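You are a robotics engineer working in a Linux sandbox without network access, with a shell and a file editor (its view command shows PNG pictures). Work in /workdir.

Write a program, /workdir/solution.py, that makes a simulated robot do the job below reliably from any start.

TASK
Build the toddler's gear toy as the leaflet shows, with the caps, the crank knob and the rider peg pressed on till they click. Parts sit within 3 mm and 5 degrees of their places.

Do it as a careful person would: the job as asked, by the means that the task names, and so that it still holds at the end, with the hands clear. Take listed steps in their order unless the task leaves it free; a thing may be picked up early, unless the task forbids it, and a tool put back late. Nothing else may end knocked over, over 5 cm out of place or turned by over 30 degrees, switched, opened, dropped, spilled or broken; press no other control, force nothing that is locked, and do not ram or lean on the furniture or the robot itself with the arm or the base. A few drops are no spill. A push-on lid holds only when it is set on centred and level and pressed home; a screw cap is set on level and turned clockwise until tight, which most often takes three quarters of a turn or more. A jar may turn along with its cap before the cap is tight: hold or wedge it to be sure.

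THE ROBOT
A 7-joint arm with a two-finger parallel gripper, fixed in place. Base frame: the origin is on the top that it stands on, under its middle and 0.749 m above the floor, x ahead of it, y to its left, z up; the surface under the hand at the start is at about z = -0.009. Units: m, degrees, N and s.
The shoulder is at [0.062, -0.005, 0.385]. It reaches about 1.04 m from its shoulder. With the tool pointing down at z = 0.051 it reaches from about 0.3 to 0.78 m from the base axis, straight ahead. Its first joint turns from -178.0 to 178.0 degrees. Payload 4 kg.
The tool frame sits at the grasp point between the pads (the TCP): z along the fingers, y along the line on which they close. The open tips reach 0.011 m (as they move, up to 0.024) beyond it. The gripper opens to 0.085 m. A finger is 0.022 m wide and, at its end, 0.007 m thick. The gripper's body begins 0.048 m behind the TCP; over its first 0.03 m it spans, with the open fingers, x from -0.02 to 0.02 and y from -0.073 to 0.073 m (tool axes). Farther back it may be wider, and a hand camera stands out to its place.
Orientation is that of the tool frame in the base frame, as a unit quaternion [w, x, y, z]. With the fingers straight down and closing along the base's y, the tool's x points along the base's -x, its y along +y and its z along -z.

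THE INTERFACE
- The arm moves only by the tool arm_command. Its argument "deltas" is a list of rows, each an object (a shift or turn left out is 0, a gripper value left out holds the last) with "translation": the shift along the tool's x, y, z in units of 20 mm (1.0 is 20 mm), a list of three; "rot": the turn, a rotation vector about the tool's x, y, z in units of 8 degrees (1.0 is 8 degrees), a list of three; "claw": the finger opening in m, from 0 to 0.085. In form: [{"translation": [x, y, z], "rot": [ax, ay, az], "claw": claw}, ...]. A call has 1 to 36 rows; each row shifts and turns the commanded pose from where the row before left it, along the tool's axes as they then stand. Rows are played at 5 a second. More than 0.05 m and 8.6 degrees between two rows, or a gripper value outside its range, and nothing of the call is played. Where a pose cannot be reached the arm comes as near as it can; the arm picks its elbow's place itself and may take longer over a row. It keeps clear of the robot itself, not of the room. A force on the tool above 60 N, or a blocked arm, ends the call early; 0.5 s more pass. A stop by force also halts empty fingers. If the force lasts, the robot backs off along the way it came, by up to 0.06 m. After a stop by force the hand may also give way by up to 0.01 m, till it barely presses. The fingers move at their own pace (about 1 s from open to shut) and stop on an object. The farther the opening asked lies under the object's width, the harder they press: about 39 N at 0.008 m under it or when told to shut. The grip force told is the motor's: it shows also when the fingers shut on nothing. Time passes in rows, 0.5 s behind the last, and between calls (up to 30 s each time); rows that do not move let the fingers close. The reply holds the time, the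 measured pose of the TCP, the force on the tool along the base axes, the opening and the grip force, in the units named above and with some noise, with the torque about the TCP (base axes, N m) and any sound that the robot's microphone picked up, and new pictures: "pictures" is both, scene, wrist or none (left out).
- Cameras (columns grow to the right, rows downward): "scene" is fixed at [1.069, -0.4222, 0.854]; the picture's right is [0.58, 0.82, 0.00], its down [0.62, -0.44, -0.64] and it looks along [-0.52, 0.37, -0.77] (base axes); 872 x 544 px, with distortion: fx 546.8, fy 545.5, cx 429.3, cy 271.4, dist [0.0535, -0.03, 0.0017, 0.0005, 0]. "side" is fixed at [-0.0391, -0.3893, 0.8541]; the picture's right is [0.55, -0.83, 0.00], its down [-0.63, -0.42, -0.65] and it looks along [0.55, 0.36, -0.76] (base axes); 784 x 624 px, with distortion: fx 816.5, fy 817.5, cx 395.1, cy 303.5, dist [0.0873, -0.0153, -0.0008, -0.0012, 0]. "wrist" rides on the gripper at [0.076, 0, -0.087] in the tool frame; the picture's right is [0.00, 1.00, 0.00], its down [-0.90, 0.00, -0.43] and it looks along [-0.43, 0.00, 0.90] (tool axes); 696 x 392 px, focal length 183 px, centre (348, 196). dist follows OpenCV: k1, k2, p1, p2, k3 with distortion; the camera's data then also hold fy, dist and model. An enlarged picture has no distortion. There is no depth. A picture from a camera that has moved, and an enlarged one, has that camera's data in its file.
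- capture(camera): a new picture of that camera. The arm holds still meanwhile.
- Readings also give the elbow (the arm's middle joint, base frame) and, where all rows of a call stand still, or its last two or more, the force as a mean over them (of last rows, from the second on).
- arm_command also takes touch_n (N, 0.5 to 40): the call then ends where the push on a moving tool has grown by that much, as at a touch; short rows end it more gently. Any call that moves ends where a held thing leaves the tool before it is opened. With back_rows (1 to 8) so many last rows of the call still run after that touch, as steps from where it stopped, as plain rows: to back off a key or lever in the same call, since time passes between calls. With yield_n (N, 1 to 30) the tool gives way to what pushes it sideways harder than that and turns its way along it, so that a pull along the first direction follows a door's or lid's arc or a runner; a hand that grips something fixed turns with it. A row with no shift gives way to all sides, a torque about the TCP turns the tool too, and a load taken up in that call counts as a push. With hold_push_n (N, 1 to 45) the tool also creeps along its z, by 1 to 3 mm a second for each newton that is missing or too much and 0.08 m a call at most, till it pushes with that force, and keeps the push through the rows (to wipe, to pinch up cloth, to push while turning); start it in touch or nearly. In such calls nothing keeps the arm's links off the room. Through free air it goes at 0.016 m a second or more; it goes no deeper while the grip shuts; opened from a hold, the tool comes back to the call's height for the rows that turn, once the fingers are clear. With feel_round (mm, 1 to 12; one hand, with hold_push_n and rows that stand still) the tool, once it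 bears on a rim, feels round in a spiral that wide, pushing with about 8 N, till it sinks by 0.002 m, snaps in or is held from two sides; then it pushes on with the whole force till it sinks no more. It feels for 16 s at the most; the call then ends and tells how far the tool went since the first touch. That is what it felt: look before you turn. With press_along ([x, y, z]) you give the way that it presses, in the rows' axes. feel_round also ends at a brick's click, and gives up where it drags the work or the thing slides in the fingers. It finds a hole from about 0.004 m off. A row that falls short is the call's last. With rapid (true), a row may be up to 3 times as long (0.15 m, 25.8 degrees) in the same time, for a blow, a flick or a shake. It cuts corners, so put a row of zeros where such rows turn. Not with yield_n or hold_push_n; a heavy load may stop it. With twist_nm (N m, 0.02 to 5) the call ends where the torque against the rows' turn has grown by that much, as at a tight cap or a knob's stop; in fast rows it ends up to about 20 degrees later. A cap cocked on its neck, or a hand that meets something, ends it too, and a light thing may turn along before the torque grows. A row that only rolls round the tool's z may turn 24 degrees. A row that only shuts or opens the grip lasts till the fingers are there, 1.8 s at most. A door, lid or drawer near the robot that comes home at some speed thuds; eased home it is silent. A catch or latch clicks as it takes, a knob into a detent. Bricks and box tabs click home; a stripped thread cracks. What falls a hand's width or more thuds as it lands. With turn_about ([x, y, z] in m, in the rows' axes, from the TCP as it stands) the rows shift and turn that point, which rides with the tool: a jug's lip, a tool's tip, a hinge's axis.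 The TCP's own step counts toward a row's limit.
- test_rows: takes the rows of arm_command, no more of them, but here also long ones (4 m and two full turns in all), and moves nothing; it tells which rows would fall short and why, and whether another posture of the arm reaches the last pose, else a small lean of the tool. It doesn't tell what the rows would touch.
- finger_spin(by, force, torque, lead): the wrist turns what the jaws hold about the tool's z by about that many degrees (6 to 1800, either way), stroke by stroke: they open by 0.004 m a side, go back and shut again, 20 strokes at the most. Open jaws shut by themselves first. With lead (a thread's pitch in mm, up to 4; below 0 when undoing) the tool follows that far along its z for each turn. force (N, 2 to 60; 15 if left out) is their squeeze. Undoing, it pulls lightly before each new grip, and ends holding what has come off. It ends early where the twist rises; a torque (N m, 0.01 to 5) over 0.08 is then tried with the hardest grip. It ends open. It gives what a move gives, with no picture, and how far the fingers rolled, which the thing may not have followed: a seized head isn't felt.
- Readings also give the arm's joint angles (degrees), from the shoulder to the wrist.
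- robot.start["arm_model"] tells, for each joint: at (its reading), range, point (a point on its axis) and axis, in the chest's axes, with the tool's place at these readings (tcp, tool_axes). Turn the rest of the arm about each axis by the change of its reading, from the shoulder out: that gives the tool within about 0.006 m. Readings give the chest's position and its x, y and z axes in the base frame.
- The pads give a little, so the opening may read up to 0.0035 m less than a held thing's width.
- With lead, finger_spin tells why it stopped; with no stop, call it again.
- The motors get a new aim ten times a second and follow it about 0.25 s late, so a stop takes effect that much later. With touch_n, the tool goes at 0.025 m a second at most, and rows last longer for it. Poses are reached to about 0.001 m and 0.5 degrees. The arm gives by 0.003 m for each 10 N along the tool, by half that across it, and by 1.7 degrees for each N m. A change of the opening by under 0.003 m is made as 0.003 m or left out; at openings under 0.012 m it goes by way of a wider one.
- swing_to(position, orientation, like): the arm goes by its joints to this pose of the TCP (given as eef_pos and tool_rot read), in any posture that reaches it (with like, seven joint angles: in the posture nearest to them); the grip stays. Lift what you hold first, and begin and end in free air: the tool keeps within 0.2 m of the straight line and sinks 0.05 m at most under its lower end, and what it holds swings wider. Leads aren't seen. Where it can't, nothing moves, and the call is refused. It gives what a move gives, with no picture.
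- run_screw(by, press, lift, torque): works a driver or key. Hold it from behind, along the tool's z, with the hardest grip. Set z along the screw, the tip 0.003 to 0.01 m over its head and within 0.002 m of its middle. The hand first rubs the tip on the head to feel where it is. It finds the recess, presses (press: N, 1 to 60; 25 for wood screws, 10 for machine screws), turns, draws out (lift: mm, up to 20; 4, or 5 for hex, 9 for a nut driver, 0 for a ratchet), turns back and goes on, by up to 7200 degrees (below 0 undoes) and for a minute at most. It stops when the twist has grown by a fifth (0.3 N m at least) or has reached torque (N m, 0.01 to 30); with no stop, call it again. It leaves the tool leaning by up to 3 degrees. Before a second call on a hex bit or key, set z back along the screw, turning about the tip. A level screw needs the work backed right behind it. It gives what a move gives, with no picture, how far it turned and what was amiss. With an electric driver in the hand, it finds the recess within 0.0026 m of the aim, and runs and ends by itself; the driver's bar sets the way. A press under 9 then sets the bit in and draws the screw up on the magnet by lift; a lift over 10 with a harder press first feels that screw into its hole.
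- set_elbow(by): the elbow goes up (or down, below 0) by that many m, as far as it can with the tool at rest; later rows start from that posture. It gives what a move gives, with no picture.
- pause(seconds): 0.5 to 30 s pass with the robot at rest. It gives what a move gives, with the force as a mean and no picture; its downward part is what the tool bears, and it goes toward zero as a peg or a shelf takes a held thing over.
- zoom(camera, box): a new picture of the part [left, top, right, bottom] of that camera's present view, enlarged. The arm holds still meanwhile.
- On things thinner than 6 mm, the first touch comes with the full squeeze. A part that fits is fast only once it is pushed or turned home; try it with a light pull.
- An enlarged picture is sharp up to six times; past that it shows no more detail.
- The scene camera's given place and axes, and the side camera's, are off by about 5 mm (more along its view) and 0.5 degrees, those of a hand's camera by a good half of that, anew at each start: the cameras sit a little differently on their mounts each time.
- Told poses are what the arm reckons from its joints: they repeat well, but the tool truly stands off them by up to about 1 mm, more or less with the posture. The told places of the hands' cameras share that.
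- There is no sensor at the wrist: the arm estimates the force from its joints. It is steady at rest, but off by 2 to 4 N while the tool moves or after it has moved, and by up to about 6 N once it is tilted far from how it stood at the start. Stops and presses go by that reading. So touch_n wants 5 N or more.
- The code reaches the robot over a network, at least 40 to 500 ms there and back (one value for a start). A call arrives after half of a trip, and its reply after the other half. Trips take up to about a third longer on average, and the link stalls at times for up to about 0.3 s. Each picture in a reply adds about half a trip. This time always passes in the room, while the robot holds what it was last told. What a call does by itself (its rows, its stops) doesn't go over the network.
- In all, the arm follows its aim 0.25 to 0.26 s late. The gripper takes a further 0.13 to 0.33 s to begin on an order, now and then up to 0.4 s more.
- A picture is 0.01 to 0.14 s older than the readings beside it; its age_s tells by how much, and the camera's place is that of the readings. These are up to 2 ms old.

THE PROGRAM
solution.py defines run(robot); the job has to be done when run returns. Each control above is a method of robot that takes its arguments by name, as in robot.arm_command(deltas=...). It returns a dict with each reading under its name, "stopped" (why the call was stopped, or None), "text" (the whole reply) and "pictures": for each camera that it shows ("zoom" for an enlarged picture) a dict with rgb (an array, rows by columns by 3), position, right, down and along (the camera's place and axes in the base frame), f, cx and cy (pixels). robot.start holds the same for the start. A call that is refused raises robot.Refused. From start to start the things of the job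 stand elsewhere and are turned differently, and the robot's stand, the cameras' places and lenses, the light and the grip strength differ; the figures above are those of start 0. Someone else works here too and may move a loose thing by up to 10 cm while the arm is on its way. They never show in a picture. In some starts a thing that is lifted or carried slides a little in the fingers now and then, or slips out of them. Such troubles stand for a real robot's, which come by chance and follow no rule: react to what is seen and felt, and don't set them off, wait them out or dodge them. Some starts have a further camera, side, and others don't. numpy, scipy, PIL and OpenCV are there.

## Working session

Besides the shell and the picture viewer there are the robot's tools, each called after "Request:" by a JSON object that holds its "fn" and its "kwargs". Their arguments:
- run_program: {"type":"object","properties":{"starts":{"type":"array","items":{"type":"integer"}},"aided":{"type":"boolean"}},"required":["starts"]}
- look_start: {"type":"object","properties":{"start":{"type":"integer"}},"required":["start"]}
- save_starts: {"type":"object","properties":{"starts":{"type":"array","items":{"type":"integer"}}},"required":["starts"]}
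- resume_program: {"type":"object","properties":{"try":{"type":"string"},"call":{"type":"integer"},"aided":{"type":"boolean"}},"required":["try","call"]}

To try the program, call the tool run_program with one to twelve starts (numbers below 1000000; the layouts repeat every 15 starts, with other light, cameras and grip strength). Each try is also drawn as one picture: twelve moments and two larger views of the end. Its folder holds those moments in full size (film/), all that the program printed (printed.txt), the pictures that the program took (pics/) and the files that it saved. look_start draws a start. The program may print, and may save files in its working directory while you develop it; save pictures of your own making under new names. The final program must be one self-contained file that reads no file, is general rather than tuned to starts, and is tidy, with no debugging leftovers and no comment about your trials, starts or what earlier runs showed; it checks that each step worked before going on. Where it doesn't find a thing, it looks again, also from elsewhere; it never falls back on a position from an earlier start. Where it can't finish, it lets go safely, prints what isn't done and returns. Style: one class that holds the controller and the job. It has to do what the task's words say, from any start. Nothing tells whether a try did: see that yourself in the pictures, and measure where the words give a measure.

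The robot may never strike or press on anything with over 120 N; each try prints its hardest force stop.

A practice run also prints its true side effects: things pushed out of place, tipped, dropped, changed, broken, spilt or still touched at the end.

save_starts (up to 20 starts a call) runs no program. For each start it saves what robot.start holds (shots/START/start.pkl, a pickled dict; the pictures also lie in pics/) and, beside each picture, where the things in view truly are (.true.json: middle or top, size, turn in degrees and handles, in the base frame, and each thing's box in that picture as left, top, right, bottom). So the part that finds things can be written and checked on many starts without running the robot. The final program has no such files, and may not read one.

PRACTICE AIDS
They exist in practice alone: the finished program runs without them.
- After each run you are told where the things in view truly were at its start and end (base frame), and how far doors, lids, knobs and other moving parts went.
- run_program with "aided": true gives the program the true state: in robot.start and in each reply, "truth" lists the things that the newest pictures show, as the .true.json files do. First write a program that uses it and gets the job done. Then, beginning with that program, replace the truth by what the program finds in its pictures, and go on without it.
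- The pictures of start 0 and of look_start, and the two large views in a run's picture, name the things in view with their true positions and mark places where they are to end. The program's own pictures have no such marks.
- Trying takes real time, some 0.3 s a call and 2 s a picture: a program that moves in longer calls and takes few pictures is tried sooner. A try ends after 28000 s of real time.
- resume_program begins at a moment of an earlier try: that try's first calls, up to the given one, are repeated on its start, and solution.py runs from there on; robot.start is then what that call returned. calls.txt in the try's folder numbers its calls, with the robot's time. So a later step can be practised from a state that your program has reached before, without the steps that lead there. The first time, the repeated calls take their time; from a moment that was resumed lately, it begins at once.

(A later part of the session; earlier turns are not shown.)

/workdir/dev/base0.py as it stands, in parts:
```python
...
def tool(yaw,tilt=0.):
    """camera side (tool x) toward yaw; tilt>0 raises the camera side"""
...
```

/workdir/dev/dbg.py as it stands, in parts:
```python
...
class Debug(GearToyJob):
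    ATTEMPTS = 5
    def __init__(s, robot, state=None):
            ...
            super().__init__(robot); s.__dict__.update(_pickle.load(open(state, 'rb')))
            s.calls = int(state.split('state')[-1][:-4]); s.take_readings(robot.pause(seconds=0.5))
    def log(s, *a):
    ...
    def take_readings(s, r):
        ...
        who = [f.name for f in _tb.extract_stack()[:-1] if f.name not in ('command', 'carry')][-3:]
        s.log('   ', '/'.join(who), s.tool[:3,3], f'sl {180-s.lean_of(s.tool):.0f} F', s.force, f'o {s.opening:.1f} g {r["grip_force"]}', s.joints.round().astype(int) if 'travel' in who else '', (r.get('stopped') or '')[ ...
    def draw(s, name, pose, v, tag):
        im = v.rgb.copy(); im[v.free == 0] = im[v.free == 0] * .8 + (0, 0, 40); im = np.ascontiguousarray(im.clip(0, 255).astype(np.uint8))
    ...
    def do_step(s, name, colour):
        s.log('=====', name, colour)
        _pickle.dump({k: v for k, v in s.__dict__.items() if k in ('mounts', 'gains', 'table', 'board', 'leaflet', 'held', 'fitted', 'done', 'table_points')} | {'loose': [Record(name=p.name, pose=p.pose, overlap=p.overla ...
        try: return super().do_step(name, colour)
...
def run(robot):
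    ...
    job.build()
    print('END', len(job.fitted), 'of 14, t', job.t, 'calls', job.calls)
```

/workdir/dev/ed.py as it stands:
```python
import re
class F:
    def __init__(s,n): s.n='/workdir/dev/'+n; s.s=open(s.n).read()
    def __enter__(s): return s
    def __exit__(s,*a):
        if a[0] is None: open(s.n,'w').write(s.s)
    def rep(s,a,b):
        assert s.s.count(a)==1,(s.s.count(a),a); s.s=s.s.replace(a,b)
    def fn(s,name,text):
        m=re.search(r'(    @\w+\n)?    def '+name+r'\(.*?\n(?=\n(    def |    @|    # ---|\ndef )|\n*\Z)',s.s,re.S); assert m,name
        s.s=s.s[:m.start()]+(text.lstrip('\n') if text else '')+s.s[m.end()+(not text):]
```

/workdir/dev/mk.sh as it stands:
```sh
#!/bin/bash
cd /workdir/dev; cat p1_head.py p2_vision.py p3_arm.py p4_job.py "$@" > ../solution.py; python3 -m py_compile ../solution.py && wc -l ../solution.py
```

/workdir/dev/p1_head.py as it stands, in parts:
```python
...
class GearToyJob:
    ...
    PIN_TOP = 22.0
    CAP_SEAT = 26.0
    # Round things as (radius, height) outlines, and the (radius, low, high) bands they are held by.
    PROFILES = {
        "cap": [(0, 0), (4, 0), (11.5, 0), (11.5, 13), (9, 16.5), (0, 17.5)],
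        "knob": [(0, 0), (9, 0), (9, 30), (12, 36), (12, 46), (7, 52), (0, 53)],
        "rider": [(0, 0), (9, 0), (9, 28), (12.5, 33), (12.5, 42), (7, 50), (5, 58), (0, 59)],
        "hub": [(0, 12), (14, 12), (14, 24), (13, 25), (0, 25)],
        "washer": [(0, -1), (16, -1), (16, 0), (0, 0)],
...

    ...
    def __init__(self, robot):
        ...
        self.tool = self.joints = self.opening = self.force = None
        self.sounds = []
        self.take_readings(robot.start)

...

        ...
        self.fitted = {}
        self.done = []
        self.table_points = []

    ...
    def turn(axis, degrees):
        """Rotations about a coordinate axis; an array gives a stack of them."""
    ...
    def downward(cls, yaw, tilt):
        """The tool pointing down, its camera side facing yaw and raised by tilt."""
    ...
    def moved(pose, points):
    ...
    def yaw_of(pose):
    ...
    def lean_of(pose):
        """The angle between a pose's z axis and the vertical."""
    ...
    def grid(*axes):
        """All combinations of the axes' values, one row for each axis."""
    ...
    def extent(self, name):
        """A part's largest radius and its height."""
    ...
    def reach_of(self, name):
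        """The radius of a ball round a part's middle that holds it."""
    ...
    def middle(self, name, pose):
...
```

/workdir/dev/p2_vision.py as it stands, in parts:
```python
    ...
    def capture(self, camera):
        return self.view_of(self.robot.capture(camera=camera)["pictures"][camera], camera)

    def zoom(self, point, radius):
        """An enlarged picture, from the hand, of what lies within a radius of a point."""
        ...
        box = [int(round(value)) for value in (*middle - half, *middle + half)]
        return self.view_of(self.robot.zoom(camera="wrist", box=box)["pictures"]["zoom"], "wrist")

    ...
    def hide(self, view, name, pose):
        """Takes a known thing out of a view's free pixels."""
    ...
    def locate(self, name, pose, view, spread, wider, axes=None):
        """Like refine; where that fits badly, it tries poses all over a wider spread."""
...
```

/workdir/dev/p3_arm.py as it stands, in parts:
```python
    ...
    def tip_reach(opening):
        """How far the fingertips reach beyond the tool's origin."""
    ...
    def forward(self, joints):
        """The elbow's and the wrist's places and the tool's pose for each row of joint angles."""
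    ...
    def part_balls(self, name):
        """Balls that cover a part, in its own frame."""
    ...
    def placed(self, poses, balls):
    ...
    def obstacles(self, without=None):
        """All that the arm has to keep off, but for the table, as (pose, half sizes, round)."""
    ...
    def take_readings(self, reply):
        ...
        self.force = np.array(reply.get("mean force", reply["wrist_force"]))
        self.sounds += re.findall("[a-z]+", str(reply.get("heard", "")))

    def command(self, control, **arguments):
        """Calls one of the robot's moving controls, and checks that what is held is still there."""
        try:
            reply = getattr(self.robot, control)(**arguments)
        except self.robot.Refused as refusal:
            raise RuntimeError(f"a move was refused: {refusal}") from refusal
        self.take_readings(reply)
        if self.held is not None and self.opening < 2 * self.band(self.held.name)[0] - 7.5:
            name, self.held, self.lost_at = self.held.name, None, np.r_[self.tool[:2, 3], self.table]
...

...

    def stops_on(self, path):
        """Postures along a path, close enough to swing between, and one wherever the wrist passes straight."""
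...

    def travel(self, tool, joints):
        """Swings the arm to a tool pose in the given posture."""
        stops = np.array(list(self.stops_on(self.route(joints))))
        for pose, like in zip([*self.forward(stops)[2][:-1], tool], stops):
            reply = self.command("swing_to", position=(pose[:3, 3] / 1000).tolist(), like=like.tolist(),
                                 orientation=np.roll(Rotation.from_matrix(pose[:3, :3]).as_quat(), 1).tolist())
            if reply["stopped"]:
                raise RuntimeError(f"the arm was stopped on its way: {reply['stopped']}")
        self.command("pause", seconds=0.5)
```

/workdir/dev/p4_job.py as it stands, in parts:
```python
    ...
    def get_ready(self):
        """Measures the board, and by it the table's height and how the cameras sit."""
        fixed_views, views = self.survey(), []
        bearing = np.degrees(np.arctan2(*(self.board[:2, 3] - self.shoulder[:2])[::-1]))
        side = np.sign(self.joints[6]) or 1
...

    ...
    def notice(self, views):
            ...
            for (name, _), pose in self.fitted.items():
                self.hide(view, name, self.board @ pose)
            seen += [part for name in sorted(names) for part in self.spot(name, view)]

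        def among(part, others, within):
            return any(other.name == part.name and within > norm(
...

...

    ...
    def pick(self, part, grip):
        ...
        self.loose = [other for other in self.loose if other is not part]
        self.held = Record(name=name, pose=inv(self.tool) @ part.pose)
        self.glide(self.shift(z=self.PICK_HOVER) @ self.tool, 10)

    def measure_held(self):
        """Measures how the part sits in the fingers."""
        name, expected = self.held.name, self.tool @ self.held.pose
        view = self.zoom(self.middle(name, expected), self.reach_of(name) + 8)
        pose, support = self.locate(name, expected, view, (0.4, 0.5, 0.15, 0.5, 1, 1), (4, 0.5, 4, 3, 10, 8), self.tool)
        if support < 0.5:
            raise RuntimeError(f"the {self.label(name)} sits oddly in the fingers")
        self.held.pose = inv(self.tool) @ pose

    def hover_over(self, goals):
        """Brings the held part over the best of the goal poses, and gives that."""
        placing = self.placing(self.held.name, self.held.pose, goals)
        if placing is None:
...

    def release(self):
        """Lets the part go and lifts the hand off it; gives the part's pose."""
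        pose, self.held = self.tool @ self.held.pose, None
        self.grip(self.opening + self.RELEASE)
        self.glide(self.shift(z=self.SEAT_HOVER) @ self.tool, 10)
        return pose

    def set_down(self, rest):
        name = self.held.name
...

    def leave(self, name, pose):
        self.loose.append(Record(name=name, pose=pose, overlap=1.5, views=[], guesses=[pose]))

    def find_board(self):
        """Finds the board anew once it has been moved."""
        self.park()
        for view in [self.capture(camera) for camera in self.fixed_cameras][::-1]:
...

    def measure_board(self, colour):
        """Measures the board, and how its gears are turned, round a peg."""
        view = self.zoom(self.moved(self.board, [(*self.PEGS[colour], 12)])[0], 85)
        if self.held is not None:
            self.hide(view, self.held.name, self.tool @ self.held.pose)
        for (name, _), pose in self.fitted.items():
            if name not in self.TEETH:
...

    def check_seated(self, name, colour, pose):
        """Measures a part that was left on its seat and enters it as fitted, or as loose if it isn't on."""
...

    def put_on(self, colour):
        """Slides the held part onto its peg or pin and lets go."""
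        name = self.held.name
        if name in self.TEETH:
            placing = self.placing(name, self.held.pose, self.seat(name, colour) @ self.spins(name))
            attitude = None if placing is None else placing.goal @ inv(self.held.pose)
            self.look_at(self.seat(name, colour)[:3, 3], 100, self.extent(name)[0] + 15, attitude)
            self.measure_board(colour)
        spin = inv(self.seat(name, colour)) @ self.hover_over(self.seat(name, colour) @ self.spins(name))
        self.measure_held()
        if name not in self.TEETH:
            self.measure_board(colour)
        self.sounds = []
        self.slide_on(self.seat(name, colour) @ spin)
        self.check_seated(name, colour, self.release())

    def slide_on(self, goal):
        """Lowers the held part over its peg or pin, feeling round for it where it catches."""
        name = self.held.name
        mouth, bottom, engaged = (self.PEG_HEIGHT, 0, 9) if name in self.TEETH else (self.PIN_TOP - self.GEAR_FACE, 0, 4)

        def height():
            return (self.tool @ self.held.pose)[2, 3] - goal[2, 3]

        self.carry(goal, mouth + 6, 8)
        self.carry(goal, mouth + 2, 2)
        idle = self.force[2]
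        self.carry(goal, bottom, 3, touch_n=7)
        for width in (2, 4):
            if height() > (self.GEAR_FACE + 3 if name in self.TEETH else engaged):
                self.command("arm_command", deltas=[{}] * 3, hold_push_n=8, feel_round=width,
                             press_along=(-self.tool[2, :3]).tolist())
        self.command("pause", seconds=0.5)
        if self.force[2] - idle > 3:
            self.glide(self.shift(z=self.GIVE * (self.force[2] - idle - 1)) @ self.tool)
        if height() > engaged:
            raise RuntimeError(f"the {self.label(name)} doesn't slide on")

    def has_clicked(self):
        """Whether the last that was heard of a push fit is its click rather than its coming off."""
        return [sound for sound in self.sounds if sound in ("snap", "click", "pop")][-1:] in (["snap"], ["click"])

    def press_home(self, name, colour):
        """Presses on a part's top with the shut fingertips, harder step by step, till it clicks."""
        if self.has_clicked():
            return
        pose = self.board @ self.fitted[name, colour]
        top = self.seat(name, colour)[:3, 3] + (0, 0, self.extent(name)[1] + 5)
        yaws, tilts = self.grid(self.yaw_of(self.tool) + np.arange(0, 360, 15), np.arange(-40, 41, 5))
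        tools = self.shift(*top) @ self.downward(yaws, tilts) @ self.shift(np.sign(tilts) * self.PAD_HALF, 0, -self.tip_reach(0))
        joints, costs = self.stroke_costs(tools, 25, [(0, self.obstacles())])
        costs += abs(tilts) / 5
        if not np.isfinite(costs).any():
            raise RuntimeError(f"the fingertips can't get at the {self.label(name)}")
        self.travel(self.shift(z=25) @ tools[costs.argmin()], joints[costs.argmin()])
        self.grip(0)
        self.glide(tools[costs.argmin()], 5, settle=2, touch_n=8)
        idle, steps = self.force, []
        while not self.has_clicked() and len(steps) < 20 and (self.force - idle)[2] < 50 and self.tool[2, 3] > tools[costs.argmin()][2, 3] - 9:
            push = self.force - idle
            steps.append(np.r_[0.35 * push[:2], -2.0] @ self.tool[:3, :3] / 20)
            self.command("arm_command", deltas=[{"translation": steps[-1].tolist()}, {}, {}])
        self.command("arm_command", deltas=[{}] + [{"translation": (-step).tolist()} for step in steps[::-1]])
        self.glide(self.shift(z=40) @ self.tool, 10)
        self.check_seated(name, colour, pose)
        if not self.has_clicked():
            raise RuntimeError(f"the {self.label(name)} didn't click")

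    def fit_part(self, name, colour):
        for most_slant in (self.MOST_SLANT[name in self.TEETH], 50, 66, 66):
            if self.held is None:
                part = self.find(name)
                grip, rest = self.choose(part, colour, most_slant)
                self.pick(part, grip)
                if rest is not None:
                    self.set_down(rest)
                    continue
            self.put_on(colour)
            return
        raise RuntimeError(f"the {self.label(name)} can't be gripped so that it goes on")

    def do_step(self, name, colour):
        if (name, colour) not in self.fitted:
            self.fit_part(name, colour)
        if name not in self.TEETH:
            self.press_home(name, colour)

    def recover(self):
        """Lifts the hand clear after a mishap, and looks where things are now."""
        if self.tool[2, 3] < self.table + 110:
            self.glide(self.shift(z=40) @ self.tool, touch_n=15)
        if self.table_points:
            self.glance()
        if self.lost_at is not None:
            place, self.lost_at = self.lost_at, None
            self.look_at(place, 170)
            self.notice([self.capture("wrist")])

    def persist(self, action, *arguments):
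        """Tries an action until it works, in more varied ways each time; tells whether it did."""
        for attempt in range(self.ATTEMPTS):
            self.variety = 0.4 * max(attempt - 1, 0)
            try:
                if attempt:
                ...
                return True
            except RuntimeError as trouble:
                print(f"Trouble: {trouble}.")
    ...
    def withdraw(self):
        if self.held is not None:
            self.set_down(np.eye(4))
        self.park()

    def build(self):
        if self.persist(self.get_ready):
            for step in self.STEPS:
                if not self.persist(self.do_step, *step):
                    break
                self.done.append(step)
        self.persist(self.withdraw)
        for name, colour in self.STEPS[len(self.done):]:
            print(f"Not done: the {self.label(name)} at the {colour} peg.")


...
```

```bash
cd /workdir/dev; mkdir -p bak; cp p*.py dbg.py bak/; cat > e1.py <<'E'
from ed import F
with F('p1_head.py') as f:
    f.rep('''    CAP_SEAT = 26.0
''', '''    CAP_SEAT = 26.0
    # How high the push fits stand on their seats before they are pressed, and the most to press them
    # with in newtons: in the grip, where a cap would slide, and under the fingertips.
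    PROUD = {"cap": 1.0, "knob": 1.5, "rider": 5.0}
    HELD_PRESS = {"knob": 17.0, "rider": 17.0}
    FULL_PRESS = 50.0
''')
    f.rep('''        self.sounds = []
''', '''        self.step = None
        self.clicked = set()
''')
    f.rep('''        self.done = []
''', '')
with F('p3_arm.py') as f:
    f.rep('''        self.sounds += re.findall("[a-z]+", str(reply.get("heard", "")))
''', '''        self.listen(reply)

    def listen(self, reply):
        """Notes a push fit's click; a pop undoes it, or else puts all earlier clicks in doubt."""
        for sound in re.findall("snap|click|pop", str(reply.get("heard", ""))):
            if sound != "pop":
                self.clicked.add(self.step)
            else:
                self.clicked -= {self.step} & self.clicked or self.clicked
        return reply
''')
    f.rep('''        try:
            reply = getattr(self.robot, control)(**arguments)
        except self.robot.Refused as refusal:
            raise RuntimeError(f"a move was refused: {refusal}") from refusal
''', '''        reply = getattr(self.robot, control)(**arguments)
''')
    f.fn('stops_on', '''
    def swing(self, joints, tool=None, halvings=4):
        """Swings to a posture, or to a tool pose in it; in shorter hops where the robot finds no way."""
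        pose = self.forward(joints[None])[2][0] if tool is None else tool
        try:
            reply = self.command("swing_to", position=(pose[:3, 3] / 1000).tolist(), like=joints.tolist(),
                                 orientation=np.roll(Rotation.from_matrix(pose[:3, :3]).as_quat(), 1).tolist())
        except self.robot.Refused:
            if halvings:
                self.swing((self.joints + joints) / 2, None, halvings - 1)
                self.swing(joints, tool, halvings - 1)
                return
            reply = self.glide(pose)
        if reply["stopped"]:
            raise RuntimeError(f"the arm was stopped on its way: {reply['stopped']}")
''')
    f.fn('travel', '''
    def travel(self, tool, joints):
        """Brings the arm by a free way to a tool pose in the given posture."""
        path = self.route(joints)
        for start, end in zip(path, path[1:]):
            hops = int((abs(end - start) / (50, 50, 50, 50, 70, 60, 400)).max()) + 1
            for stop in np.linspace(start, end, hops + 1)[1:-1]:
                self.swing(stop)
            self.swing(end, tool if end is joints else None)
        self.command("pause", seconds=0.5)

    def bear_down(self, idle, depth):
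        """Moves the tool a little down or up, giving way to what pushes it sideways."""
        shift = np.r_[self.GIVE * (self.force - idle)[:2], -depth] @ self.tool[:3, :3]
        self.command("arm_command", deltas=[{"translation": (shift / 20).tolist()}, {}, {}])

    def press(self, idle, most, depth):
        """Presses down, harder step by step, till a click, a force or a depth, and then eases off.

        idle is what the force read in free air. Gives the hardest push that was reached.
        """
        lowest = self.tool[2, 3] - depth
        for _ in range(30):
            if self.step in self.clicked or (self.force - idle)[2] > most or self.tool[2, 3] <= lowest:
                break
            self.bear_down(idle, 2.0)
        hardest = (self.force - idle)[2]
        for _ in range(15):
            push = (self.force - idle)[2]
            if push < 3:
                break
            self.bear_down(idle, -min(self.GIVE * (push - 1), 6.0))
        return hardest
''')
with F('p2_vision.py') as f:
    f.rep('self.robot.capture(camera=camera)["pictures"]', 'self.listen(self.robot.capture(camera=camera))["pictures"]')
    f.rep('self.robot.zoom(camera="wrist", box=box)["pictures"]', 'self.listen(self.robot.zoom(camera="wrist", box=box))["pictures"]')
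with F('p4_job.py') as f:
    f.rep('''        fixed_views, views = self.survey(), []
''', '''        self.mounts = {camera: np.eye(4) for camera in self.lenses}
        fixed_views, views = self.survey(), []
''')
    f.rep('''                self.hide(view, name, self.board @ pose)
            seen +=''', '''                self.hide(view, name, self.board @ pose)
            if self.held is not None:
                self.hide(view, self.held.name, self.tool @ self.held.pose)
            seen +=''')
    f.fn('measure_held', '''
    def measure_held(self):
        """Measures how the part sits in the fingers; gives how far it has slid in them."""
        name, expected = self.held.name, self.tool @ self.held.pose
        view = self.zoom(self.middle(name, expected), self.reach_of(name) + 8)
        pose, support = self.locate(name, expected, view, (0.4, 0.5, 0.15, 0.5, 1, 1), (4, 0.5, 4, 3, 10, 8), self.tool)
        if support < 0.5:
            raise RuntimeError(f"the {self.label(name)} sits oddly in the fingers")
        self.held.pose = inv(self.tool) @ pose
        ends = [(0, 0, 0), (0, 0, 50)]
        return norm(self.moved(pose, ends) - self.moved(expected, ends), axis=1).max()
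''')
    f.fn('hover_over', '''
    def hover_over(self, goals, measured=True):
        """Brings the held part over the best of the goal poses, and gives that."""
        for _ in range(4):
            placing = self.placing(self.held.name, self.held.pose, goals)
            if placing is None:
                break
            self.travel(self.shift(z=self.SEAT_HOVER) @ placing.goal @ inv(self.held.pose), placing.joints)
            if not measured or self.measure_held() < 4:
                return placing.goal
        raise RuntimeError(f"the {self.label(self.held.name)} can't be put there as it is held")
''')
    f.fn('release', '''
    def release(self):
        """Lets the held part go and lifts the hand off it; gives it as a loose part."""
        part, self.held = self.leave(self.held.name, self.tool @ self.held.pose), None
        self.grip(self.opening + self.RELEASE)
        self.glide(self.shift(z=self.SEAT_HOVER) @ self.tool, 10)
        return part
''')
    f.fn('set_down', '''
    def set_down(self, rest, measured=True):
        """Rests the held part in a given way at a free place on the table."""
        goal = self.hover_over(self.table_goals(self.held.name, self.tool, rest), measured)
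        if measured:
            self.carry(goal, 12, 8)
        self.carry(goal, -0.5 if measured else -15, 3, touch_n=6)
        self.release()

    def put_aside(self):
        """Sets the held part down upright, or else by touch and tilted just as it is."""
        try:
            self.set_down(np.eye(4))
        except RuntimeError:
            if self.held is None:
                raise
            rest = self.tool @ self.held.pose
            balls = self.placed(rest, self.part_balls(self.held.name))
            rest[:3, 3] = 0, 0, rest[2, 3] - (balls[:, 2] - balls[:, 3]).min() + 5
            self.set_down(rest, measured=False)
''')
    f.fn('leave', '''
    def leave(self, name, pose):
        """Enters a part as lying loose at a pose."""
        self.loose.append(Record(name=name, pose=pose, overlap=1.5, views=[], guesses=[pose]))
        return self.loose[-1]
''')
    f.fn('check_seated', '''
    def enter_if_seated(self, part, colour):
        """Enters a loose part as fitted if it stands on its seat; tells whether it does."""
        offset = part.pose[:3, 3] - self.seat(part.name, colour)[:3, 3]
        if norm(offset[:2]) > 5 or abs(offset[2] - self.PROUD.get(part.name, 0) / 2) > 4.5 or self.lean_of(part.pose) > 8:
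            return False
        pose = inv(self.board) @ part.pose
        if part.name in self.TEETH:
            pose = self.shift(*self.PEGS[colour]) @ self.turn(self.Z, self.yaw_of(pose))
        self.fitted[part.name, colour] = pose
        self.loose = [other for other in self.loose if other is not part]
        return True

    def check_seated(self, part, colour):
        """Checks in a new picture that a part which was left on its seat stands there."""
        view = self.zoom(self.middle(part.name, part.pose), self.reach_of(part.name) + 8)
        part.pose, support = self.locate(part.name, part.pose, view, (0.7, 0.7, 1.5, 1, 1, 3), (1, 1, 3, 2, 2, 6))
        if support < 0.5 or not self.enter_if_seated(part, colour):
            raise RuntimeError(f"the {self.label(part.name)} doesn't sit right")
''')
    f.fn('put_on', '''
    def put_on(self, colour):
        """Slides the held part onto its peg or pin and lets go."""
        name = self.held.name
        if name in self.TEETH:
            placing = self.placing(name, self.held.pose, self.seat(name, colour) @ self.spins(name))
            attitude = None if placing is None else placing.goal @ inv(self.held.pose)
            self.look_at(self.seat(name, colour)[:3, 3], 100, self.extent(name)[0] + 15, attitude)
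            self.measure_board(colour, name, self.tool @ self.held.pose)
        spin = inv(self.seat(name, colour)) @ self.hover_over(self.seat(name, colour) @ self.spins(name))
        if name not in self.TEETH:
            self.measure_board(colour, name, self.tool @ self.held.pose)
        self.clicked.discard(self.step)
        self.slide_on(self.seat(name, colour) @ spin)
        part = self.release()
        if name in self.TEETH:
            self.measure_board(colour, name, part.pose)
        self.check_seated(part, colour)
''')
    f.rep('''    def measure_board(self, colour):
        """Measures the board, and how its gears are turned, round a peg."""
''', '''    def measure_board(self, colour, part_name, part_pose):
        """Measures the board, and how its gears are turned, round a peg and past the part for it."""
''')
    f.rep('''[0], 85)
        if self.held is not None:
            self.hide(view, self.held.name, self.tool @ self.held.pose)
''', '''[0], 85)
        self.hide(view, part_name, part_pose)
''')
    f.fn('slide_on', '''
    def slide_on(self, goal):
        """Lowers the held part over its peg or pin, feeling round for it where it catches."""
        name, proud = self.held.name, self.PROUD.get(self.held.name, 0)
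        if name in self.TEETH:
            mouth, caught, engaged = self.PEG_HEIGHT, self.GEAR_FACE + 3, self.GEAR_FACE - 3
        else:
            mouth, caught, engaged = self.PIN_TOP - self.GEAR_FACE, max(proud + 2, 5), max(proud + 2, 5)

        def height():
            return (self.tool @ self.held.pose)[2, 3] - goal[2, 3]

        self.carry(goal, mouth + 6, 8)
        self.carry(goal, mouth + 2, 2)
        idle = self.force
        self.carry(goal, max(proud - 1, 0), 3, touch_n=7)
        for width in (2, 4):
            if height() > caught and self.measure_held() < 3 and height() > caught:
                self.command("arm_command", deltas=[{}] * 3, hold_push_n=8, feel_round=width,
                             press_along=(-self.tool[2, :3]).tolist())
        self.command("pause", seconds=0.5)
        if height() > engaged:
            raise RuntimeError(f"the {self.label(name)} doesn't slide on")
        self.press(idle, self.HELD_PRESS.get(name, 0), (height() + 4) * (name in self.HELD_PRESS))
''')
    f.fn('has_clicked', '')
    f.fn('press_home', '''
    def press_home(self, name, colour):
        """Presses on a fitted part's top with the shut fingertips till it clicks."""
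        pose = self.board @ self.fitted[name, colour]
        top = self.moved(pose, [(0, 0, self.extent(name)[1] + 4)])[0]
        yaws, tilts = self.grid(self.yaw_of(self.tool) + np.arange(0, 360, 15), np.arange(-40, 41, 5))
        tips = self.shift(np.sign(tilts) * self.PAD_HALF, 0, -self.tip_reach(0))
        tools = self.shift(*top) @ self.downward(yaws, tilts) @ tips
        joints, costs = self.stroke_costs(tools, 25, [(0, self.obstacles())])
        best = np.argmin(costs + abs(tilts) / 5)
        if not np.isfinite(costs[best]):
            raise RuntimeError(f"the fingertips can't get at the {name}")
        self.travel(self.shift(z=25) @ tools[best], joints[best])
        self.grip(0)
        self.glide(tools[best], 5, touch_n=8)
        hardest = self.press(self.force, self.FULL_PRESS, 25)
        self.glide(self.shift(z=40) @ self.tool, 10)
        del self.fitted[name, colour]
        self.check_seated(self.leave(name, self.seat(name, colour)), colour)
        if hardest > self.FULL_PRESS and self.step not in self.clicked:
            print(f"No click was heard from the {name} at the {colour} peg, but it is pressed as hard as any fit needs.")
            self.clicked.add(self.step)
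        if self.step not in self.clicked:
            raise RuntimeError(f"the {name} didn't click")
''')
    f.fn('fit_part', '''
    def fit_part(self, name, colour):
        """Fetches a part and puts it on, by way of the table where it needs another grip."""
        if self.held is not None and self.held.name != name:
            self.put_aside()
        for most_slant in (self.MOST_SLANT[name in self.TEETH], 50, 66, 66):
            if self.held is None:
                part = self.find(name)
                if self.enter_if_seated(part, colour):
                    return
                grip, rest = self.choose(part, colour, most_slant)
                self.pick(part, grip)
                if rest is not None:
                    self.set_down(rest)
                    continue
            self.put_on(colour)
            return
        raise RuntimeError(f"the {self.label(name)} can't be gripped so that it goes on")
''')
    f.fn('do_step', '''
    def do_step(self, name, colour):
        self.step = name, colour
        if self.step not in self.fitted:
            self.fit_part(name, colour)
        if self.step in self.to_do():
            self.press_home(name, colour)

    def to_do(self):
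        return [step for step in self.STEPS
                if step not in self.fitted or step[0] in self.PROUD and step not in self.clicked]
''')
    f.fn('recover', '''
    def recover(self):
        """Lifts the hand clear after a mishap and looks round; a second mishap with one grip ends that grip."""
        if self.tool[2, 3] < self.table + 110:
            self.glide(self.shift(z=40) @ self.tool, touch_n=15)
        if self.table_points:
            self.glance()
        if self.lost_at is not None:
            place, self.lost_at = self.lost_at, None
            self.look_at(place, 170)
            self.notice([self.capture("wrist")])
        if self.held is not None:
            self.held.mishaps += 1
            if self.held.mishaps > 1:
                self.put_aside()
''')
    f.rep('pose=inv(self.tool) @ part.pose)', 'pose=inv(self.tool) @ part.pose, mishaps=0)')
    f.rep('except RuntimeError as trouble:', 'except (RuntimeError, self.robot.Refused) as trouble:')
    f.rep('''            self.set_down(np.eye(4))
        self.park()''', '''            self.put_aside()
        self.park()''')
    f.fn('build', '''
    def build(self):
        if self.persist(self.get_ready):
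            for _ in range(3 * len(self.STEPS)):
                if not self.to_do() or not self.persist(self.do_step, *self.to_do()[0]):
                    break
        self.persist(self.withdraw)
        for name, colour in self.to_do():
            print(f"Not done: the {self.label(name)} at the {colour} peg.")
''')
with F('dbg.py') as f:
    f.rep("'fitted', 'done',", "'fitted', 'clicked',")
    f.rep("ATTEMPTS = 5", "ATTEMPTS = 6")
    f.rep("print('END', len(job.fitted),", "print('END', 14 - len(job.to_do()),")
    f.rep("s.joints.round().astype(int) if 'travel' in who else ''", "s.joints.round().astype(int) if 'swing' in who else ''")
    f.rep("            s.calls = int(state", "            s.clicked |= set(s.__dict__.get('done', []))\n            s.calls = int(state")
    f.rep("    def draw(s,", "    def swing(s, joints, tool=None, halvings=4):\n        if halvings < 4: s.log('HALVED', halvings, joints.round())\n        super().swing(joints, tool, halvings)\n    def draw(s,")
E
python3 e1.py && ./mk.sh dbg.py; dev=1; cd ../runs; ../dev/lg 014_start7 250 270 120 | grep -v travel
```

```text
1565 ../solution.py
[250 462] put_on/release/grip [493.2 261.3 74.7] sl 1 F [-0.36 0.55 0.27] o 30.0 g 0.1 
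[251 465] put_on/release/glide [493.4 261.3 121.4] sl 1 F [-1.17 -0.78 -1.74] o 30.0 g 0.1 
[252 465] o073 put_on/check_seated cap sup 0.95 [494.14 261.62 48.33] yaw -4.6 lean 0.2 d [0.3 -0.17 0.58] [-0.58 0.12 -
[255 470] do_step/press_home/grip [493.7 261.5 117.8] sl 0 F [-1.21 -1.21 -1.14] o 0.0 g 33.4 
[256 472] do_step/press_home/glide [493.9 261.2 92.2] sl 0 F [0.2 -0.93 -0.97] o 0.0 g 34.0 
[257 474] do_step/do_step/press_home [494.1 261.3 90.3] sl 0 F [0.07 -0.64 -0.84] o 0.0 g 33.6 
[258 475] do_step/do_step/press_home [494.1 261.2 88.9] sl 0 F [0.33 -0.89 0.05] o 0.0 g 34.1 
[259 476] do_step/do_step/press_home [494.3 261.3 88.8] sl 0 F [-0.47 -1.42 3.23] o 0.0 g 34.1 
[260 478] do_step/do_step/press_home [494.2 261.3 88.7] sl 0 F [-0.39 -1.86 6.55] o 0.0 g 33.9 
[261 479] do_step/do_step/press_home [494.2 261.2 88.7] sl 0 F [-1.24 -1.47 10.07] o 0.0 g 34.0 
[262 481] do_step/do_step/press_home [494.3 261.2 88.6] sl 0 F [-2.43 -2.11 13.87] o 0.0 g 33.6 
[263 482] do_step/do_step/press_home [494.2 261.2 88.5] sl 0 F [-2.01 -2.31 17.04] o 0.0 g 33.8 
[264 484] do_step/do_step/press_home [494.1 261.2 88.5] sl 0 F [-1.68 -2.56 20.33] o 0.0 g 33.6 
[265 485] do_step/do_step/press_home [494. 261.2 88.4] sl 1 F [-1.52 -1.98 23.32] o 0.0 g 34.0 
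[266 486] do_step/do_step/press_home [494. 261.1 88.4] sl 1 F [-2.03 -2.28 25.39] o 0.0 g 34.2 
[267 488] do_step/do_step/press_home [493.7 261.3 87.4] sl 1 F [-2.05 -2.69 28.32] o 0.0 g 34.0 ['heard: snap']
[268 491] do_step/do_step/press_home [493.9 261.4 92.3] sl 0 F [0.2 -0.7 -1.7] o 0.0 g 33.2 
[269 493] do_step/press_home/glide [493.9 261.3 132.7] sl 0 F [0.42 0.09 -1.36] o 0.0 g 33.4 
[270 493] o074 press_home/check_seated cap sup 1.00 [493.83 261.74 47.55] yaw -4.6 lean 0.2 d [-0.31 0.12 -0.78] [-0.12 
[270 493] ===== cap blue
```

```bash
cd /workdir/dev; cat > e1.py <<'E'
from ed import F
with F('p4_job.py') as f:
    f.rep('''        if self.held is not None and self.held.name != name:
            self.put_aside()
''', '')
    f.rep('''        self.step = name, colour
''', '''        self.step = name, colour
        if self.held is not None and (self.held.name != name or self.step in self.fitted):
            self.put_aside()
''')
E
python3 e1.py && ./mk.sh dbg.py
```

```text
1565 ../solution.py
```

Request:
{"fn": "run_program", "kwargs": {"starts": [1,4,5,6,9,10,12,13,14]}}

```text
start 1: the program ran to its end; ended at 976 s after 510 calls; force stops 0; side effects: none; picture: runs/016_start1/film.png
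truly, at the start (base frame, m): gear board middle [0.493, 0.267, 0.028], turned -127.0 degrees; toy gear middle [0.5, 0.551, 0.012], turned 143.0 degrees; toy gear middle [0.605, 0.512, 0.012], turned -21.0 degrees; toy gear middle [0.68, 0.443, 0.012], turned -47.0 degrees; toy gear middle [0.188, 0.252, 0.012], turned -37.0 degrees; toy gear middle [0.334, 0.117, 0.012], turned -33.0 degrees; toy gear middle [0.434, 0.01, 0.012], turned -5.0 degrees; peg cap middle [0.456, 0.447, 0.008], turned -163.0 degrees; peg cap middle [0.568, 0.109, 0.008], turned -131.0 degrees; peg cap middle [0.295, 0.37, 0.008], turned 126.0 degrees; peg cap middle [0.305, 0.274, 0.008], turned -7.0 degrees; peg cap middle [0.687, 0.212, 0.008], turned -45.0 degrees; peg cap middle [0.631, 0.237, 0.008], turned -68.0 degrees; crank knob middle [0.691, 0.57, 0.011], turned 87.0 degrees; rider peg middle [0.324, -0.145, 0.011], turned -122.0 degrees; leaflet middle [0.768, 0.088, 0.132], turned -122.0 degrees
truly, at the end (base frame, m): gear board middle [0.494, 0.268, 0.028], turned -127.0 degrees; toy gear middle [0.541, 0.353, 0.034], turned -127.0 degrees; toy gear middle [0.56, 0.283, 0.034], turned 51.0 degrees; toy gear middle [0.501, 0.269, 0.034], turned 3.0 degrees; toy gear middle [0.438, 0.278, 0.034], turned -84.0 degrees; toy gear middle [0.42, 0.223, 0.034], turned -39.0 degrees; toy gear middle [0.462, 0.164, 0.034], turned 124.0 degrees; peg cap middle [0.438, 0.278, 0.056], turned -168.0 degrees; peg cap middle [0.501, 0.269, 0.056], turned -108.0 degrees; peg cap middle [0.461, 0.164, 0.056], turned 89.0 degrees; peg cap middle [0.419, 0.223, 0.056], turned -28.0 degrees; peg cap middle [0.56, 0.283, 0.056], turned -37.0 degrees; peg cap middle [0.541, 0.353, 0.056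], turned -60.0 degrees; crank knob middle [0.522, 0.328, 0.06], turned 69.0 degrees; rider peg middle [0.446, 0.187, 0.063], turned 127.0 degrees
END 14 of 14, t 976.0 calls 509

start 4: the program ran to its end; ended at 769 s after 523 calls; force stops 0; side effects: none; picture: runs/016_start4/film.png
truly, at the start (base frame, m): gear board middle [0.485, -0.034, 0.027], turned -35.0 degrees; toy gear middle [0.249, 0.061, 0.012], turned -127.0 degrees; toy gear middle [0.172, 0.22, 0.012], turned 111.0 degrees; toy gear middle [0.342, 0.181, 0.012], turned -52.0 degrees; toy gear middle [0.756, -0.308, 0.012], turned 74.0 degrees; toy gear middle [0.451, -0.287, 0.012], turned 117.0 degrees; toy gear middle [0.807, -0.102, 0.012], turned -162.0 degrees; peg cap middle [0.396, 0.256, 0.008], turned -97.0 degrees; peg cap middle [0.362, -0.181, 0.008], turned -100.0 degrees; peg cap middle [0.575, 0.071, 0.008], turned 137.0 degrees; peg cap middle [0.71, -0.053, 0.008], turned -23.0 degrees; peg cap middle [0.686, 0.051, 0.008], turned 73.0 degrees; peg cap middle [0.651, -0.226, 0.008], turned -19.0 degrees; crank knob middle [0.336, -0.104, 0.01], turned 154.0 degrees; rider peg middle [0.532, -0.237, 0.011], turned -56.0 degrees; leaflet middle [0.664, 0.237, 0.132], turned -35.0 degrees
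truly, at the end (base frame, m): gear board middle [0.485, -0.034, 0.027], turned -35.0 degrees; toy gear middle [0.398, 0.01, 0.034], turned -37.0 degrees; toy gear middle [0.469, 0.032, 0.034], turned 55.0 degrees; toy gear middle [0.485, -0.027, 0.034], turned -83.0 degrees; toy gear middle [0.478, -0.091, 0.034], turned 5.0 degrees; toy gear middle [0.532, -0.107, 0.034], turned 126.0 degrees; toy gear middle [0.59, -0.063, 0.034], turned -143.0 degrees; peg cap middle [0.468, 0.032, 0.055], turned -132.0 degrees; peg cap middle [0.59, -0.063, 0.055], turned -75.0 degrees; peg cap middle [0.484, -0.027, 0.055], turned 116.0 degrees; peg cap middle [0.398, 0.01, 0.055], turned -84.0 degrees; peg cap middle [0.477, -0.091, 0.055], turned 52.0 degrees; peg cap middle [0.532, -0.107, 0.055], turned -9.0 degrees; crank knob middle [0.423, -0.009, 0.06], turned -85.0 degrees; rider peg middle [0.57, -0.079, 0.063], turned -99.0 degrees
END 14 of 14, t 768.7 calls 523

start 5: the program ran to its end; ended at 1025 s after 562 calls; force stops 0; side effects: none; picture: runs/016_start5/film.png
truly, at the start (base frame, m): gear board middle [0.499, -0.081, 0.024], turned -34.0 degrees; toy gear middle [0.293, 0.03, 0.009], turned -122.0 degrees; toy gear middle [0.216, -0.066, 0.009], turned 139.0 degrees; toy gear middle [0.403, 0.294, 0.009], turned 116.0 degrees; toy gear middle [0.897, -0.205, 0.009], turned 114.0 degrees; toy gear middle [0.456, -0.263, 0.009], turned -10.0 degrees; toy gear middle [0.795, -0.1, 0.009], turned -118.0 degrees; peg cap middle [0.323, 0.15, 0.005], turned -141.0 degrees; peg cap middle [0.424, 0.139, 0.005], turned 65.0 degrees; peg cap middle [0.703, -0.008, 0.005], turned -45.0 degrees; peg cap middle [0.636, -0.004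, 0.005], turned 145.0 degrees; peg cap middle [0.464, 0.099, 0.005], turned -147.0 degrees; peg cap middle [0.523, 0.082, 0.005], turned -45.0 degrees; crank knob middle [0.519, 0.155, 0.007], turned 44.0 degrees; rider peg middle [0.586, -0.332, 0.008], turned -113.0 degrees; leaflet middle [0.716, 0.201, 0.129], turned -37.0 degrees
truly, at the end (base frame, m): gear board middle [0.547, -0.122, 0.024], turned -34.0 degrees; toy gear middle [0.459, -0.079, 0.031], turned -36.0 degrees; toy gear middle [0.529, -0.057, 0.031], turned -170.0 degrees; toy gear middle [0.546, -0.115, 0.031], turned 35.0 degrees; toy gear middle [0.537, -0.179, 0.031], turned -152.0 degrees; toy gear middle [0.595, -0.195, 0.031], turned 15.0 degrees; toy gear middle [0.652, -0.15, 0.031], turned -137.0 degrees; peg cap middle [0.652, -0.15, 0.052], turned 169.0 degrees; peg cap middle [0.594, -0.195, 0.052], turned 16.0 degrees; peg cap middle [0.539, -0.179, 0.052], turned -64.0 degrees; peg cap middle [0.459, -0.079, 0.052], turned 141.0 degrees; peg cap middle [0.545, -0.115, 0.052], turned 179.0 degrees; peg cap middle [0.529, -0.056, 0.052], turned -65.0 degrees; crank knob middle [0.484, -0.097, 0.057], turned -20.0 degrees; rider peg middle [0.633, -0.168, 0.06], turned -34.0 degrees
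Trouble: the board isn't where it was seen.
END 14 of 14, t 1025.2 calls 562

start 6: the program ran to its end; ended at 978 s after 549 calls; force stops 0; side effects: none; picture: runs/016_start6/film.png
truly, at the start (base frame, m): gear board middle [0.368, -0.159, 0.027], turned -57.0 degrees; toy gear middle [0.281, 0.087, 0.011], turned -151.0 degrees; toy gear middle [0.181, 0.042, 0.011], turned 109.0 degrees; toy gear middle [0.411, 0.171, 0.011], turned -33.0 degrees; toy gear middle [0.635, -0.437, 0.011], turned 113.0 degrees; toy gear middle [0.534, -0.332, 0.011], turned 114.0 degrees; toy gear middle [0.683, -0.278, 0.011], turned 130.0 degrees; peg cap middle [0.626, -0.211, 0.007], turned -71.0 degrees; peg cap middle [0.257, 0.215, 0.007], turned -93.0 degrees; peg cap middle [0.549, -0.064, 0.007], turned -174.0 degrees; peg cap middle [0.416, -0.001, 0.007], turned 103.0 degrees; peg cap middle [0.545, 0.039, 0.007], turned 143.0 degrees; peg cap middle [0.499, -0.432, 0.007], turned 178.0 degrees; crank knob middle [0.51, -0.013, 0.009], turned -31.0 degrees; rider peg middle [0.593, -0.143, 0.01], turned -179.0 degrees; leaflet middle [0.699, 0.066, 0.131], turned -53.0 degrees
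truly, at the end (base frame, m): gear board middle [0.368, -0.159, 0.027], turned -57.0 degrees; toy gear middle [0.304, -0.085, 0.033], turned -57.0 degrees; toy gear middle [0.377, -0.09, 0.033], turned 129.0 degrees; toy gear middle [0.369, -0.152, 0.033], turned -117.0 degrees; toy gear middle [0.338, -0.208, 0.033], turned -125.0 degrees; toy gear middle [0.383, -0.244, 0.033], turned 128.0 degrees; toy gear middle [0.454, -0.225, 0.033], turned -154.0 degrees; peg cap middle [0.304, -0.085, 0.055], turned -70.0 degrees; peg cap middle [0.454, -0.225, 0.055], turned -166.0 degrees; peg cap middle [0.338, -0.207, 0.055], turned 158.0 degrees; peg cap middle [0.377, -0.091, 0.055], turned 74.0 degrees; peg cap middle [0.369, -0.151, 0.055], turned 109.0 degrees; peg cap middle [0.383, -0.244, 0.055], turned -179.0 degrees; crank knob middle [0.321, -0.111, 0.059], turned -53.0 degrees; rider peg middle [0.43, -0.237, 0.063], turned -83.0 degrees
49 Trouble: the red gear doesn't slide on.
291 Trouble: the cap has moved.
END 14 of 14, t 978.2 calls 549

start 9: the program ran to its end; ended at 1214 s after 650 calls; force stops 0; side effects: none; picture: runs/016_start9/film.png
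truly, at the start (base frame, m): gear board middle [0.403, 0.0, 0.027], turned -35.0 degrees; toy gear middle [0.187, 0.121, 0.012], turned -124.0 degrees; toy gear middle [0.128, 0.232, 0.012], turned 66.0 degrees; toy gear middle [0.285, 0.23, 0.012], turned 167.0 degrees; toy gear middle [0.532, -0.392, 0.012], turned 82.0 degrees; toy gear middle [0.594, -0.119, 0.012], turned 148.0 degrees; toy gear middle [0.799, -0.08, 0.012], turned -48.0 degrees; peg cap middle [0.546, 0.073, 0.008], turned 75.0 degrees; peg cap middle [0.302, 0.329, 0.008], turned 179.0 degrees; peg cap middle [0.334, -0.109, 0.008], turned 90.0 degrees; peg cap middle [0.404, 0.275, 0.008], turned -13.0 degrees; peg cap middle [0.745, -0.193, 0.008], turned -113.0 degrees; peg cap middle [0.446, -0.229, 0.008], turned -22.0 degrees; crank knob middle [0.215, 0.373, 0.01], turned 148.0 degrees; rider peg middle [0.609, 0.064, 0.011], turned 37.0 degrees
truly, at the end (base frame, m): gear board middle [0.403, 0.0, 0.027], turned -35.0 degrees; toy gear middle [0.317, 0.045, 0.034], turned -38.0 degrees; toy gear middle [0.387, 0.066, 0.034], turned 63.0 degrees; toy gear middle [0.402, 0.007, 0.034], turned 147.0 degrees; toy gear middle [0.394, -0.056, 0.034], turned 56.0 degrees; toy gear middle [0.45, -0.074, 0.034], turned 146.0 degrees; toy gear middle [0.508, -0.03, 0.034], turned -130.0 degrees; peg cap middle [0.317, 0.045, 0.055], turned 69.0 degrees; peg cap middle [0.45, -0.074, 0.055], turned 112.0 degrees; peg cap middle [0.387, 0.066, 0.055], turned 114.0 degrees; peg cap middle [0.402, 0.007, 0.055], turned -36.0 degrees; peg cap middle [0.508, -0.03, 0.055], turned -89.0 degrees; peg cap middle [0.394, -0.057, 0.055], turned 2.0 degrees; crank knob middle [0.341, 0.025,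 0.06], turned -21.0 degrees; rider peg middle [0.49, -0.051, 0.063], turned -177.0 degrees
186 Trouble: the orange gear doesn't sit right.
274 Trouble: the purple gear doesn't slide on.
575 Trouble: the board wasn't where it had been.
END 14 of 14, t 1213.8 calls 647

start 10: the program ran to its end; ended at 1076 s after 552 calls; force stops 0; side effects: none; picture: runs/016_start10/film.png
truly, at the start (base frame, m): gear board middle [0.496, 0.201, 0.026], turned -7.0 degrees; toy gear middle [0.214, 0.147, 0.01], turned -82.0 degrees; toy gear middle [0.114, 0.408, 0.01], turned 3.0 degrees; toy gear middle [0.294, 0.494, 0.01], turned 36.0 degrees; toy gear middle [0.902, 0.055, 0.01], turned 21.0 degrees; toy gear middle [0.913, 0.212, 0.01], turned -118.0 degrees; toy gear middle [0.76, 0.173, 0.01], turned 61.0 degrees; peg cap middle [0.558, 0.355, 0.006], turned -168.0 degrees; peg cap middle [0.532, 0.401, 0.006], turned -91.0 degrees; peg cap middle [0.64, 0.368, 0.006], turned -5.0 degrees; peg cap middle [0.623, 0.321, 0.006], turned -142.0 degrees; peg cap middle [0.458, 0.344, 0.006], turned -128.0 degrees; peg cap middle [0.425, 0.068, 0.006], turned 102.0 degrees; crank knob middle [0.276, 0.307, 0.024], turned 19.0 degrees; rider peg middle [0.797, 0.033, 0.009], turned 148.0 degrees
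truly, at the end (base frame, m): gear board middle [0.496, 0.201, 0.026], turned -7.0 degrees; toy gear middle [0.398, 0.199, 0.032], turned -11.0 degrees; toy gear middle [0.451, 0.251, 0.032], turned -53.0 degrees; toy gear middle [0.492, 0.206, 0.032], turned -28.0 degrees; toy gear middle [0.515, 0.147, 0.032], turned -44.0 degrees; toy gear middle [0.572, 0.158, 0.032], turned -138.0 degrees; toy gear middle [0.603, 0.225, 0.032], turned -107.0 degrees; peg cap middle [0.399, 0.2, 0.054], turned -159.0 degrees; peg cap middle [0.603, 0.225, 0.054], turned -113.0 degrees; peg cap middle [0.572, 0.158, 0.054], turned -19.0 degrees; peg cap middle [0.492, 0.207, 0.054], turned -148.0 degrees; peg cap middle [0.515, 0.147, 0.054], turned -150.0 degrees; peg cap middle [0.45, 0.251, 0.054], turned 127.0 degrees; crank knob middle [0.429, 0.193, 0.058], turned -35.0 degrees; rider peg middle [0.595, 0.199, 0.061], turned -111.0 degrees
END 14 of 14, t 1075.8 calls 552

start 12: the program ran to its end; ended at 1063 s after 566 calls; force stops 0; side effects: none; picture: runs/016_start12/film.png
truly, at the start (base frame, m): gear board middle [0.338, 0.382, 0.025], turned -94.0 degrees; toy gear middle [0.338, 0.622, 0.009], turned 170.0 degrees; toy gear middle [0.244, 0.748, 0.009], turned 25.0 degrees; toy gear middle [0.493, 0.651, 0.009], turned 170.0 degrees; toy gear middle [0.195, -0.04, 0.009], turned -46.0 degrees; toy gear middle [0.356, -0.083, 0.009], turned 0.0 degrees; toy gear middle [0.45, 0.057, 0.009], turned 143.0 degrees; peg cap middle [0.16, 0.475, 0.005], turned -25.0 degrees; peg cap middle [0.491, 0.199, 0.005], turned -143.0 degrees; peg cap middle [0.49, 0.331, 0.005], turned -148.0 degrees; peg cap middle [0.508, 0.521, 0.005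], turned 176.0 degrees; peg cap middle [0.212, 0.182, 0.005], turned -114.0 degrees; peg cap middle [0.504, 0.274, 0.005], turned 122.0 degrees; crank knob middle [0.45, 0.564, 0.008], turned 174.0 degrees; rider peg middle [0.335, 0.035, 0.009], turned 108.0 degrees
truly, at the end (base frame, m): gear board middle [0.338, 0.382, 0.025], turned -94.0 degrees; toy gear middle [0.331, 0.48, 0.031], turned -93.0 degrees; toy gear middle [0.386, 0.431, 0.031], turned 81.0 degrees; toy gear middle [0.344, 0.387, 0.031], turned 73.0 degrees; toy gear middle [0.286, 0.36, 0.031], turned -24.0 degrees; toy gear middle [0.3, 0.304, 0.031], turned 110.0 degrees; toy gear middle [0.367, 0.277, 0.031], turned 153.0 degrees; peg cap middle [0.331, 0.479, 0.053], turned -44.0 degrees; peg cap middle [0.299, 0.304, 0.053], turned -117.0 degrees; peg cap middle [0.344, 0.387, 0.053], turned -137.0 degrees; peg cap middle [0.386, 0.431, 0.053], turned 172.0 degrees; peg cap middle [0.367, 0.277, 0.053], turned -73.0 degrees; peg cap middle [0.285, 0.361, 0.053], turned 148.0 degrees; crank knob middle [0.33, 0.449, 0.057], turned 167.0 degrees; rider peg middle [0.343, 0.289, 0.061], turned -27.0 degrees
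78 Trouble: the blue gear has moved.
END 14 of 14, t 1062.6 calls 566

start 13: the program ran to its end; ended at 926 s after 577 calls; force stops 0; side effects: none; picture: runs/016_start13/film.png
truly, at the start (base frame, m): gear board middle [0.462, -0.134, 0.026], turned -55.0 degrees; toy gear middle [0.395, 0.173, 0.01], turned 26.0 degrees; toy gear middle [0.178, 0.026, 0.01], turned 73.0 degrees; toy gear middle [0.305, 0.274, 0.01], turned -54.0 degrees; toy gear middle [0.591, -0.442, 0.01], turned -120.0 degrees; toy gear middle [0.751, -0.398, 0.01], turned 35.0 degrees; toy gear middle [0.74, -0.245, 0.01], turned -132.0 degrees; peg cap middle [0.561, 0.046, 0.006], turned 3.0 degrees; peg cap middle [0.594, 0.004, 0.006], turned -7.0 degrees; peg cap middle [0.661, -0.146, 0.006], turned 132.0 degrees; peg cap middle [0.607, -0.081, 0.006], turned 131.0 degrees; peg cap middle [0.284, -0.187, 0.006], turned 56.0 degrees; peg cap middle [0.639, -0.31, 0.006], turned 157.0 degrees; crank knob middle [0.291, 0.009, 0.009], turned -143.0 degrees; rider peg middle [0.655, -0.499, 0.01], turned 42.0 degrees
truly, at the end (base frame, m): gear board middle [0.463, -0.134, 0.026], turned -55.0 degrees; toy gear middle [0.396, -0.062, 0.032], turned -64.0 degrees; toy gear middle [0.47, -0.066, 0.032], turned 103.0 degrees; toy gear middle [0.464, -0.127, 0.032], turned -158.0 degrees; toy gear middle [0.435, -0.185, 0.032], turned -67.0 degrees; toy gear middle [0.482, -0.219, 0.032], turned 152.0 degrees; toy gear middle [0.551, -0.198, 0.032], turned -170.0 degrees; peg cap middle [0.464, -0.127, 0.054], turned -21.0 degrees; peg cap middle [0.435, -0.184, 0.054], turned -31.0 degrees; peg cap middle [0.551, -0.198, 0.054], turned 132.0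 degrees; peg cap middle [0.397, -0.063, 0.054], turned 121.0 degrees; peg cap middle [0.469, -0.066, 0.054], turned 76.0 degrees; peg cap middle [0.481, -0.219, 0.054], turned 163.0 degrees; crank knob middle [0.41, -0.09, 0.058], turned -49.0 degrees; rider peg middle [0.525, -0.202, 0.061], turned -124.0 degrees
124 Trouble: the green gear slipped out of the fingers.
END 14 of 14, t 925.7 calls 577

start 14: the program ran to its end; ended at 808 s after 551 calls; force stops 0; side effects: none; picture: runs/016_start14/film.png
truly, at the start (base frame, m): gear board middle [0.566, 0.139, 0.018], turned -138.0 degrees; toy gear middle [0.723, 0.326, 0.003], turned 134.0 degrees; toy gear middle [0.754, 0.456, 0.003], turned 37.0 degrees; toy gear middle [0.85, 0.272, 0.003], turned -77.0 degrees; toy gear middle [0.213, -0.14, 0.003], turned 18.0 degrees; toy gear middle [0.274, 0.108, 0.003], turned 80.0 degrees; toy gear middle [0.393, -0.097, 0.003], turned 122.0 degrees; peg cap middle [0.671, 0.035, -0.001], turned -177.0 degrees; peg cap middle [0.547, -0.118, -0.001], turned -119.0 degrees; peg cap middle [0.421, 0.197, -0.001], turned -99.0 degrees; peg cap middle [0.468, 0.313, -0.001], turned -37.0 degrees; peg cap middle [0.72, 0.091, -0.001], turned -33.0 degrees; peg cap middle [0.777, 0.207, -0.001], turned 9.0 degrees; crank knob middle [0.758, 0.133, 0.001], turned -135.0 degrees; rider peg middle [0.439, -0.272, 0.002], turned 98.0 degrees
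truly, at the end (base frame, m): gear board middle [0.566, 0.139, 0.018], turned -138.0 degrees; toy gear middle [0.629, 0.214, 0.025], turned -148.0 degrees; toy gear middle [0.634, 0.14, 0.025], turned -36.0 degrees; toy gear middle [0.573, 0.138, 0.025], turned 163.0 degrees; toy gear middle [0.513, 0.16, 0.025], turned 37.0 degrees; toy gear middle [0.485, 0.11, 0.025], turned 8.0 degrees; toy gear middle [0.514, 0.043, 0.025], turned 123.0 degrees; peg cap middle [0.629, 0.213, 0.046], turned -165.0 degrees; peg cap middle [0.514, 0.043, 0.046], turned -107.0 degrees; peg cap middle [0.484, 0.11, 0.046], turned -117.0 degrees; peg cap middle [0.513, 0.16, 0.046], turned -56.0 degrees; peg cap middle [0.634, 0.14, 0.046], turned -22.0 degrees; peg cap middle [0.573, 0.138, 0.046], turned 66.0 degrees; crank knob middle [0.603, 0.197, 0.051], turned -152.0 degrees; rider peg middle [0.499, 0.065, 0.055], turned -7.0 degrees
END 14 of 14, t 808.0 calls 551
```

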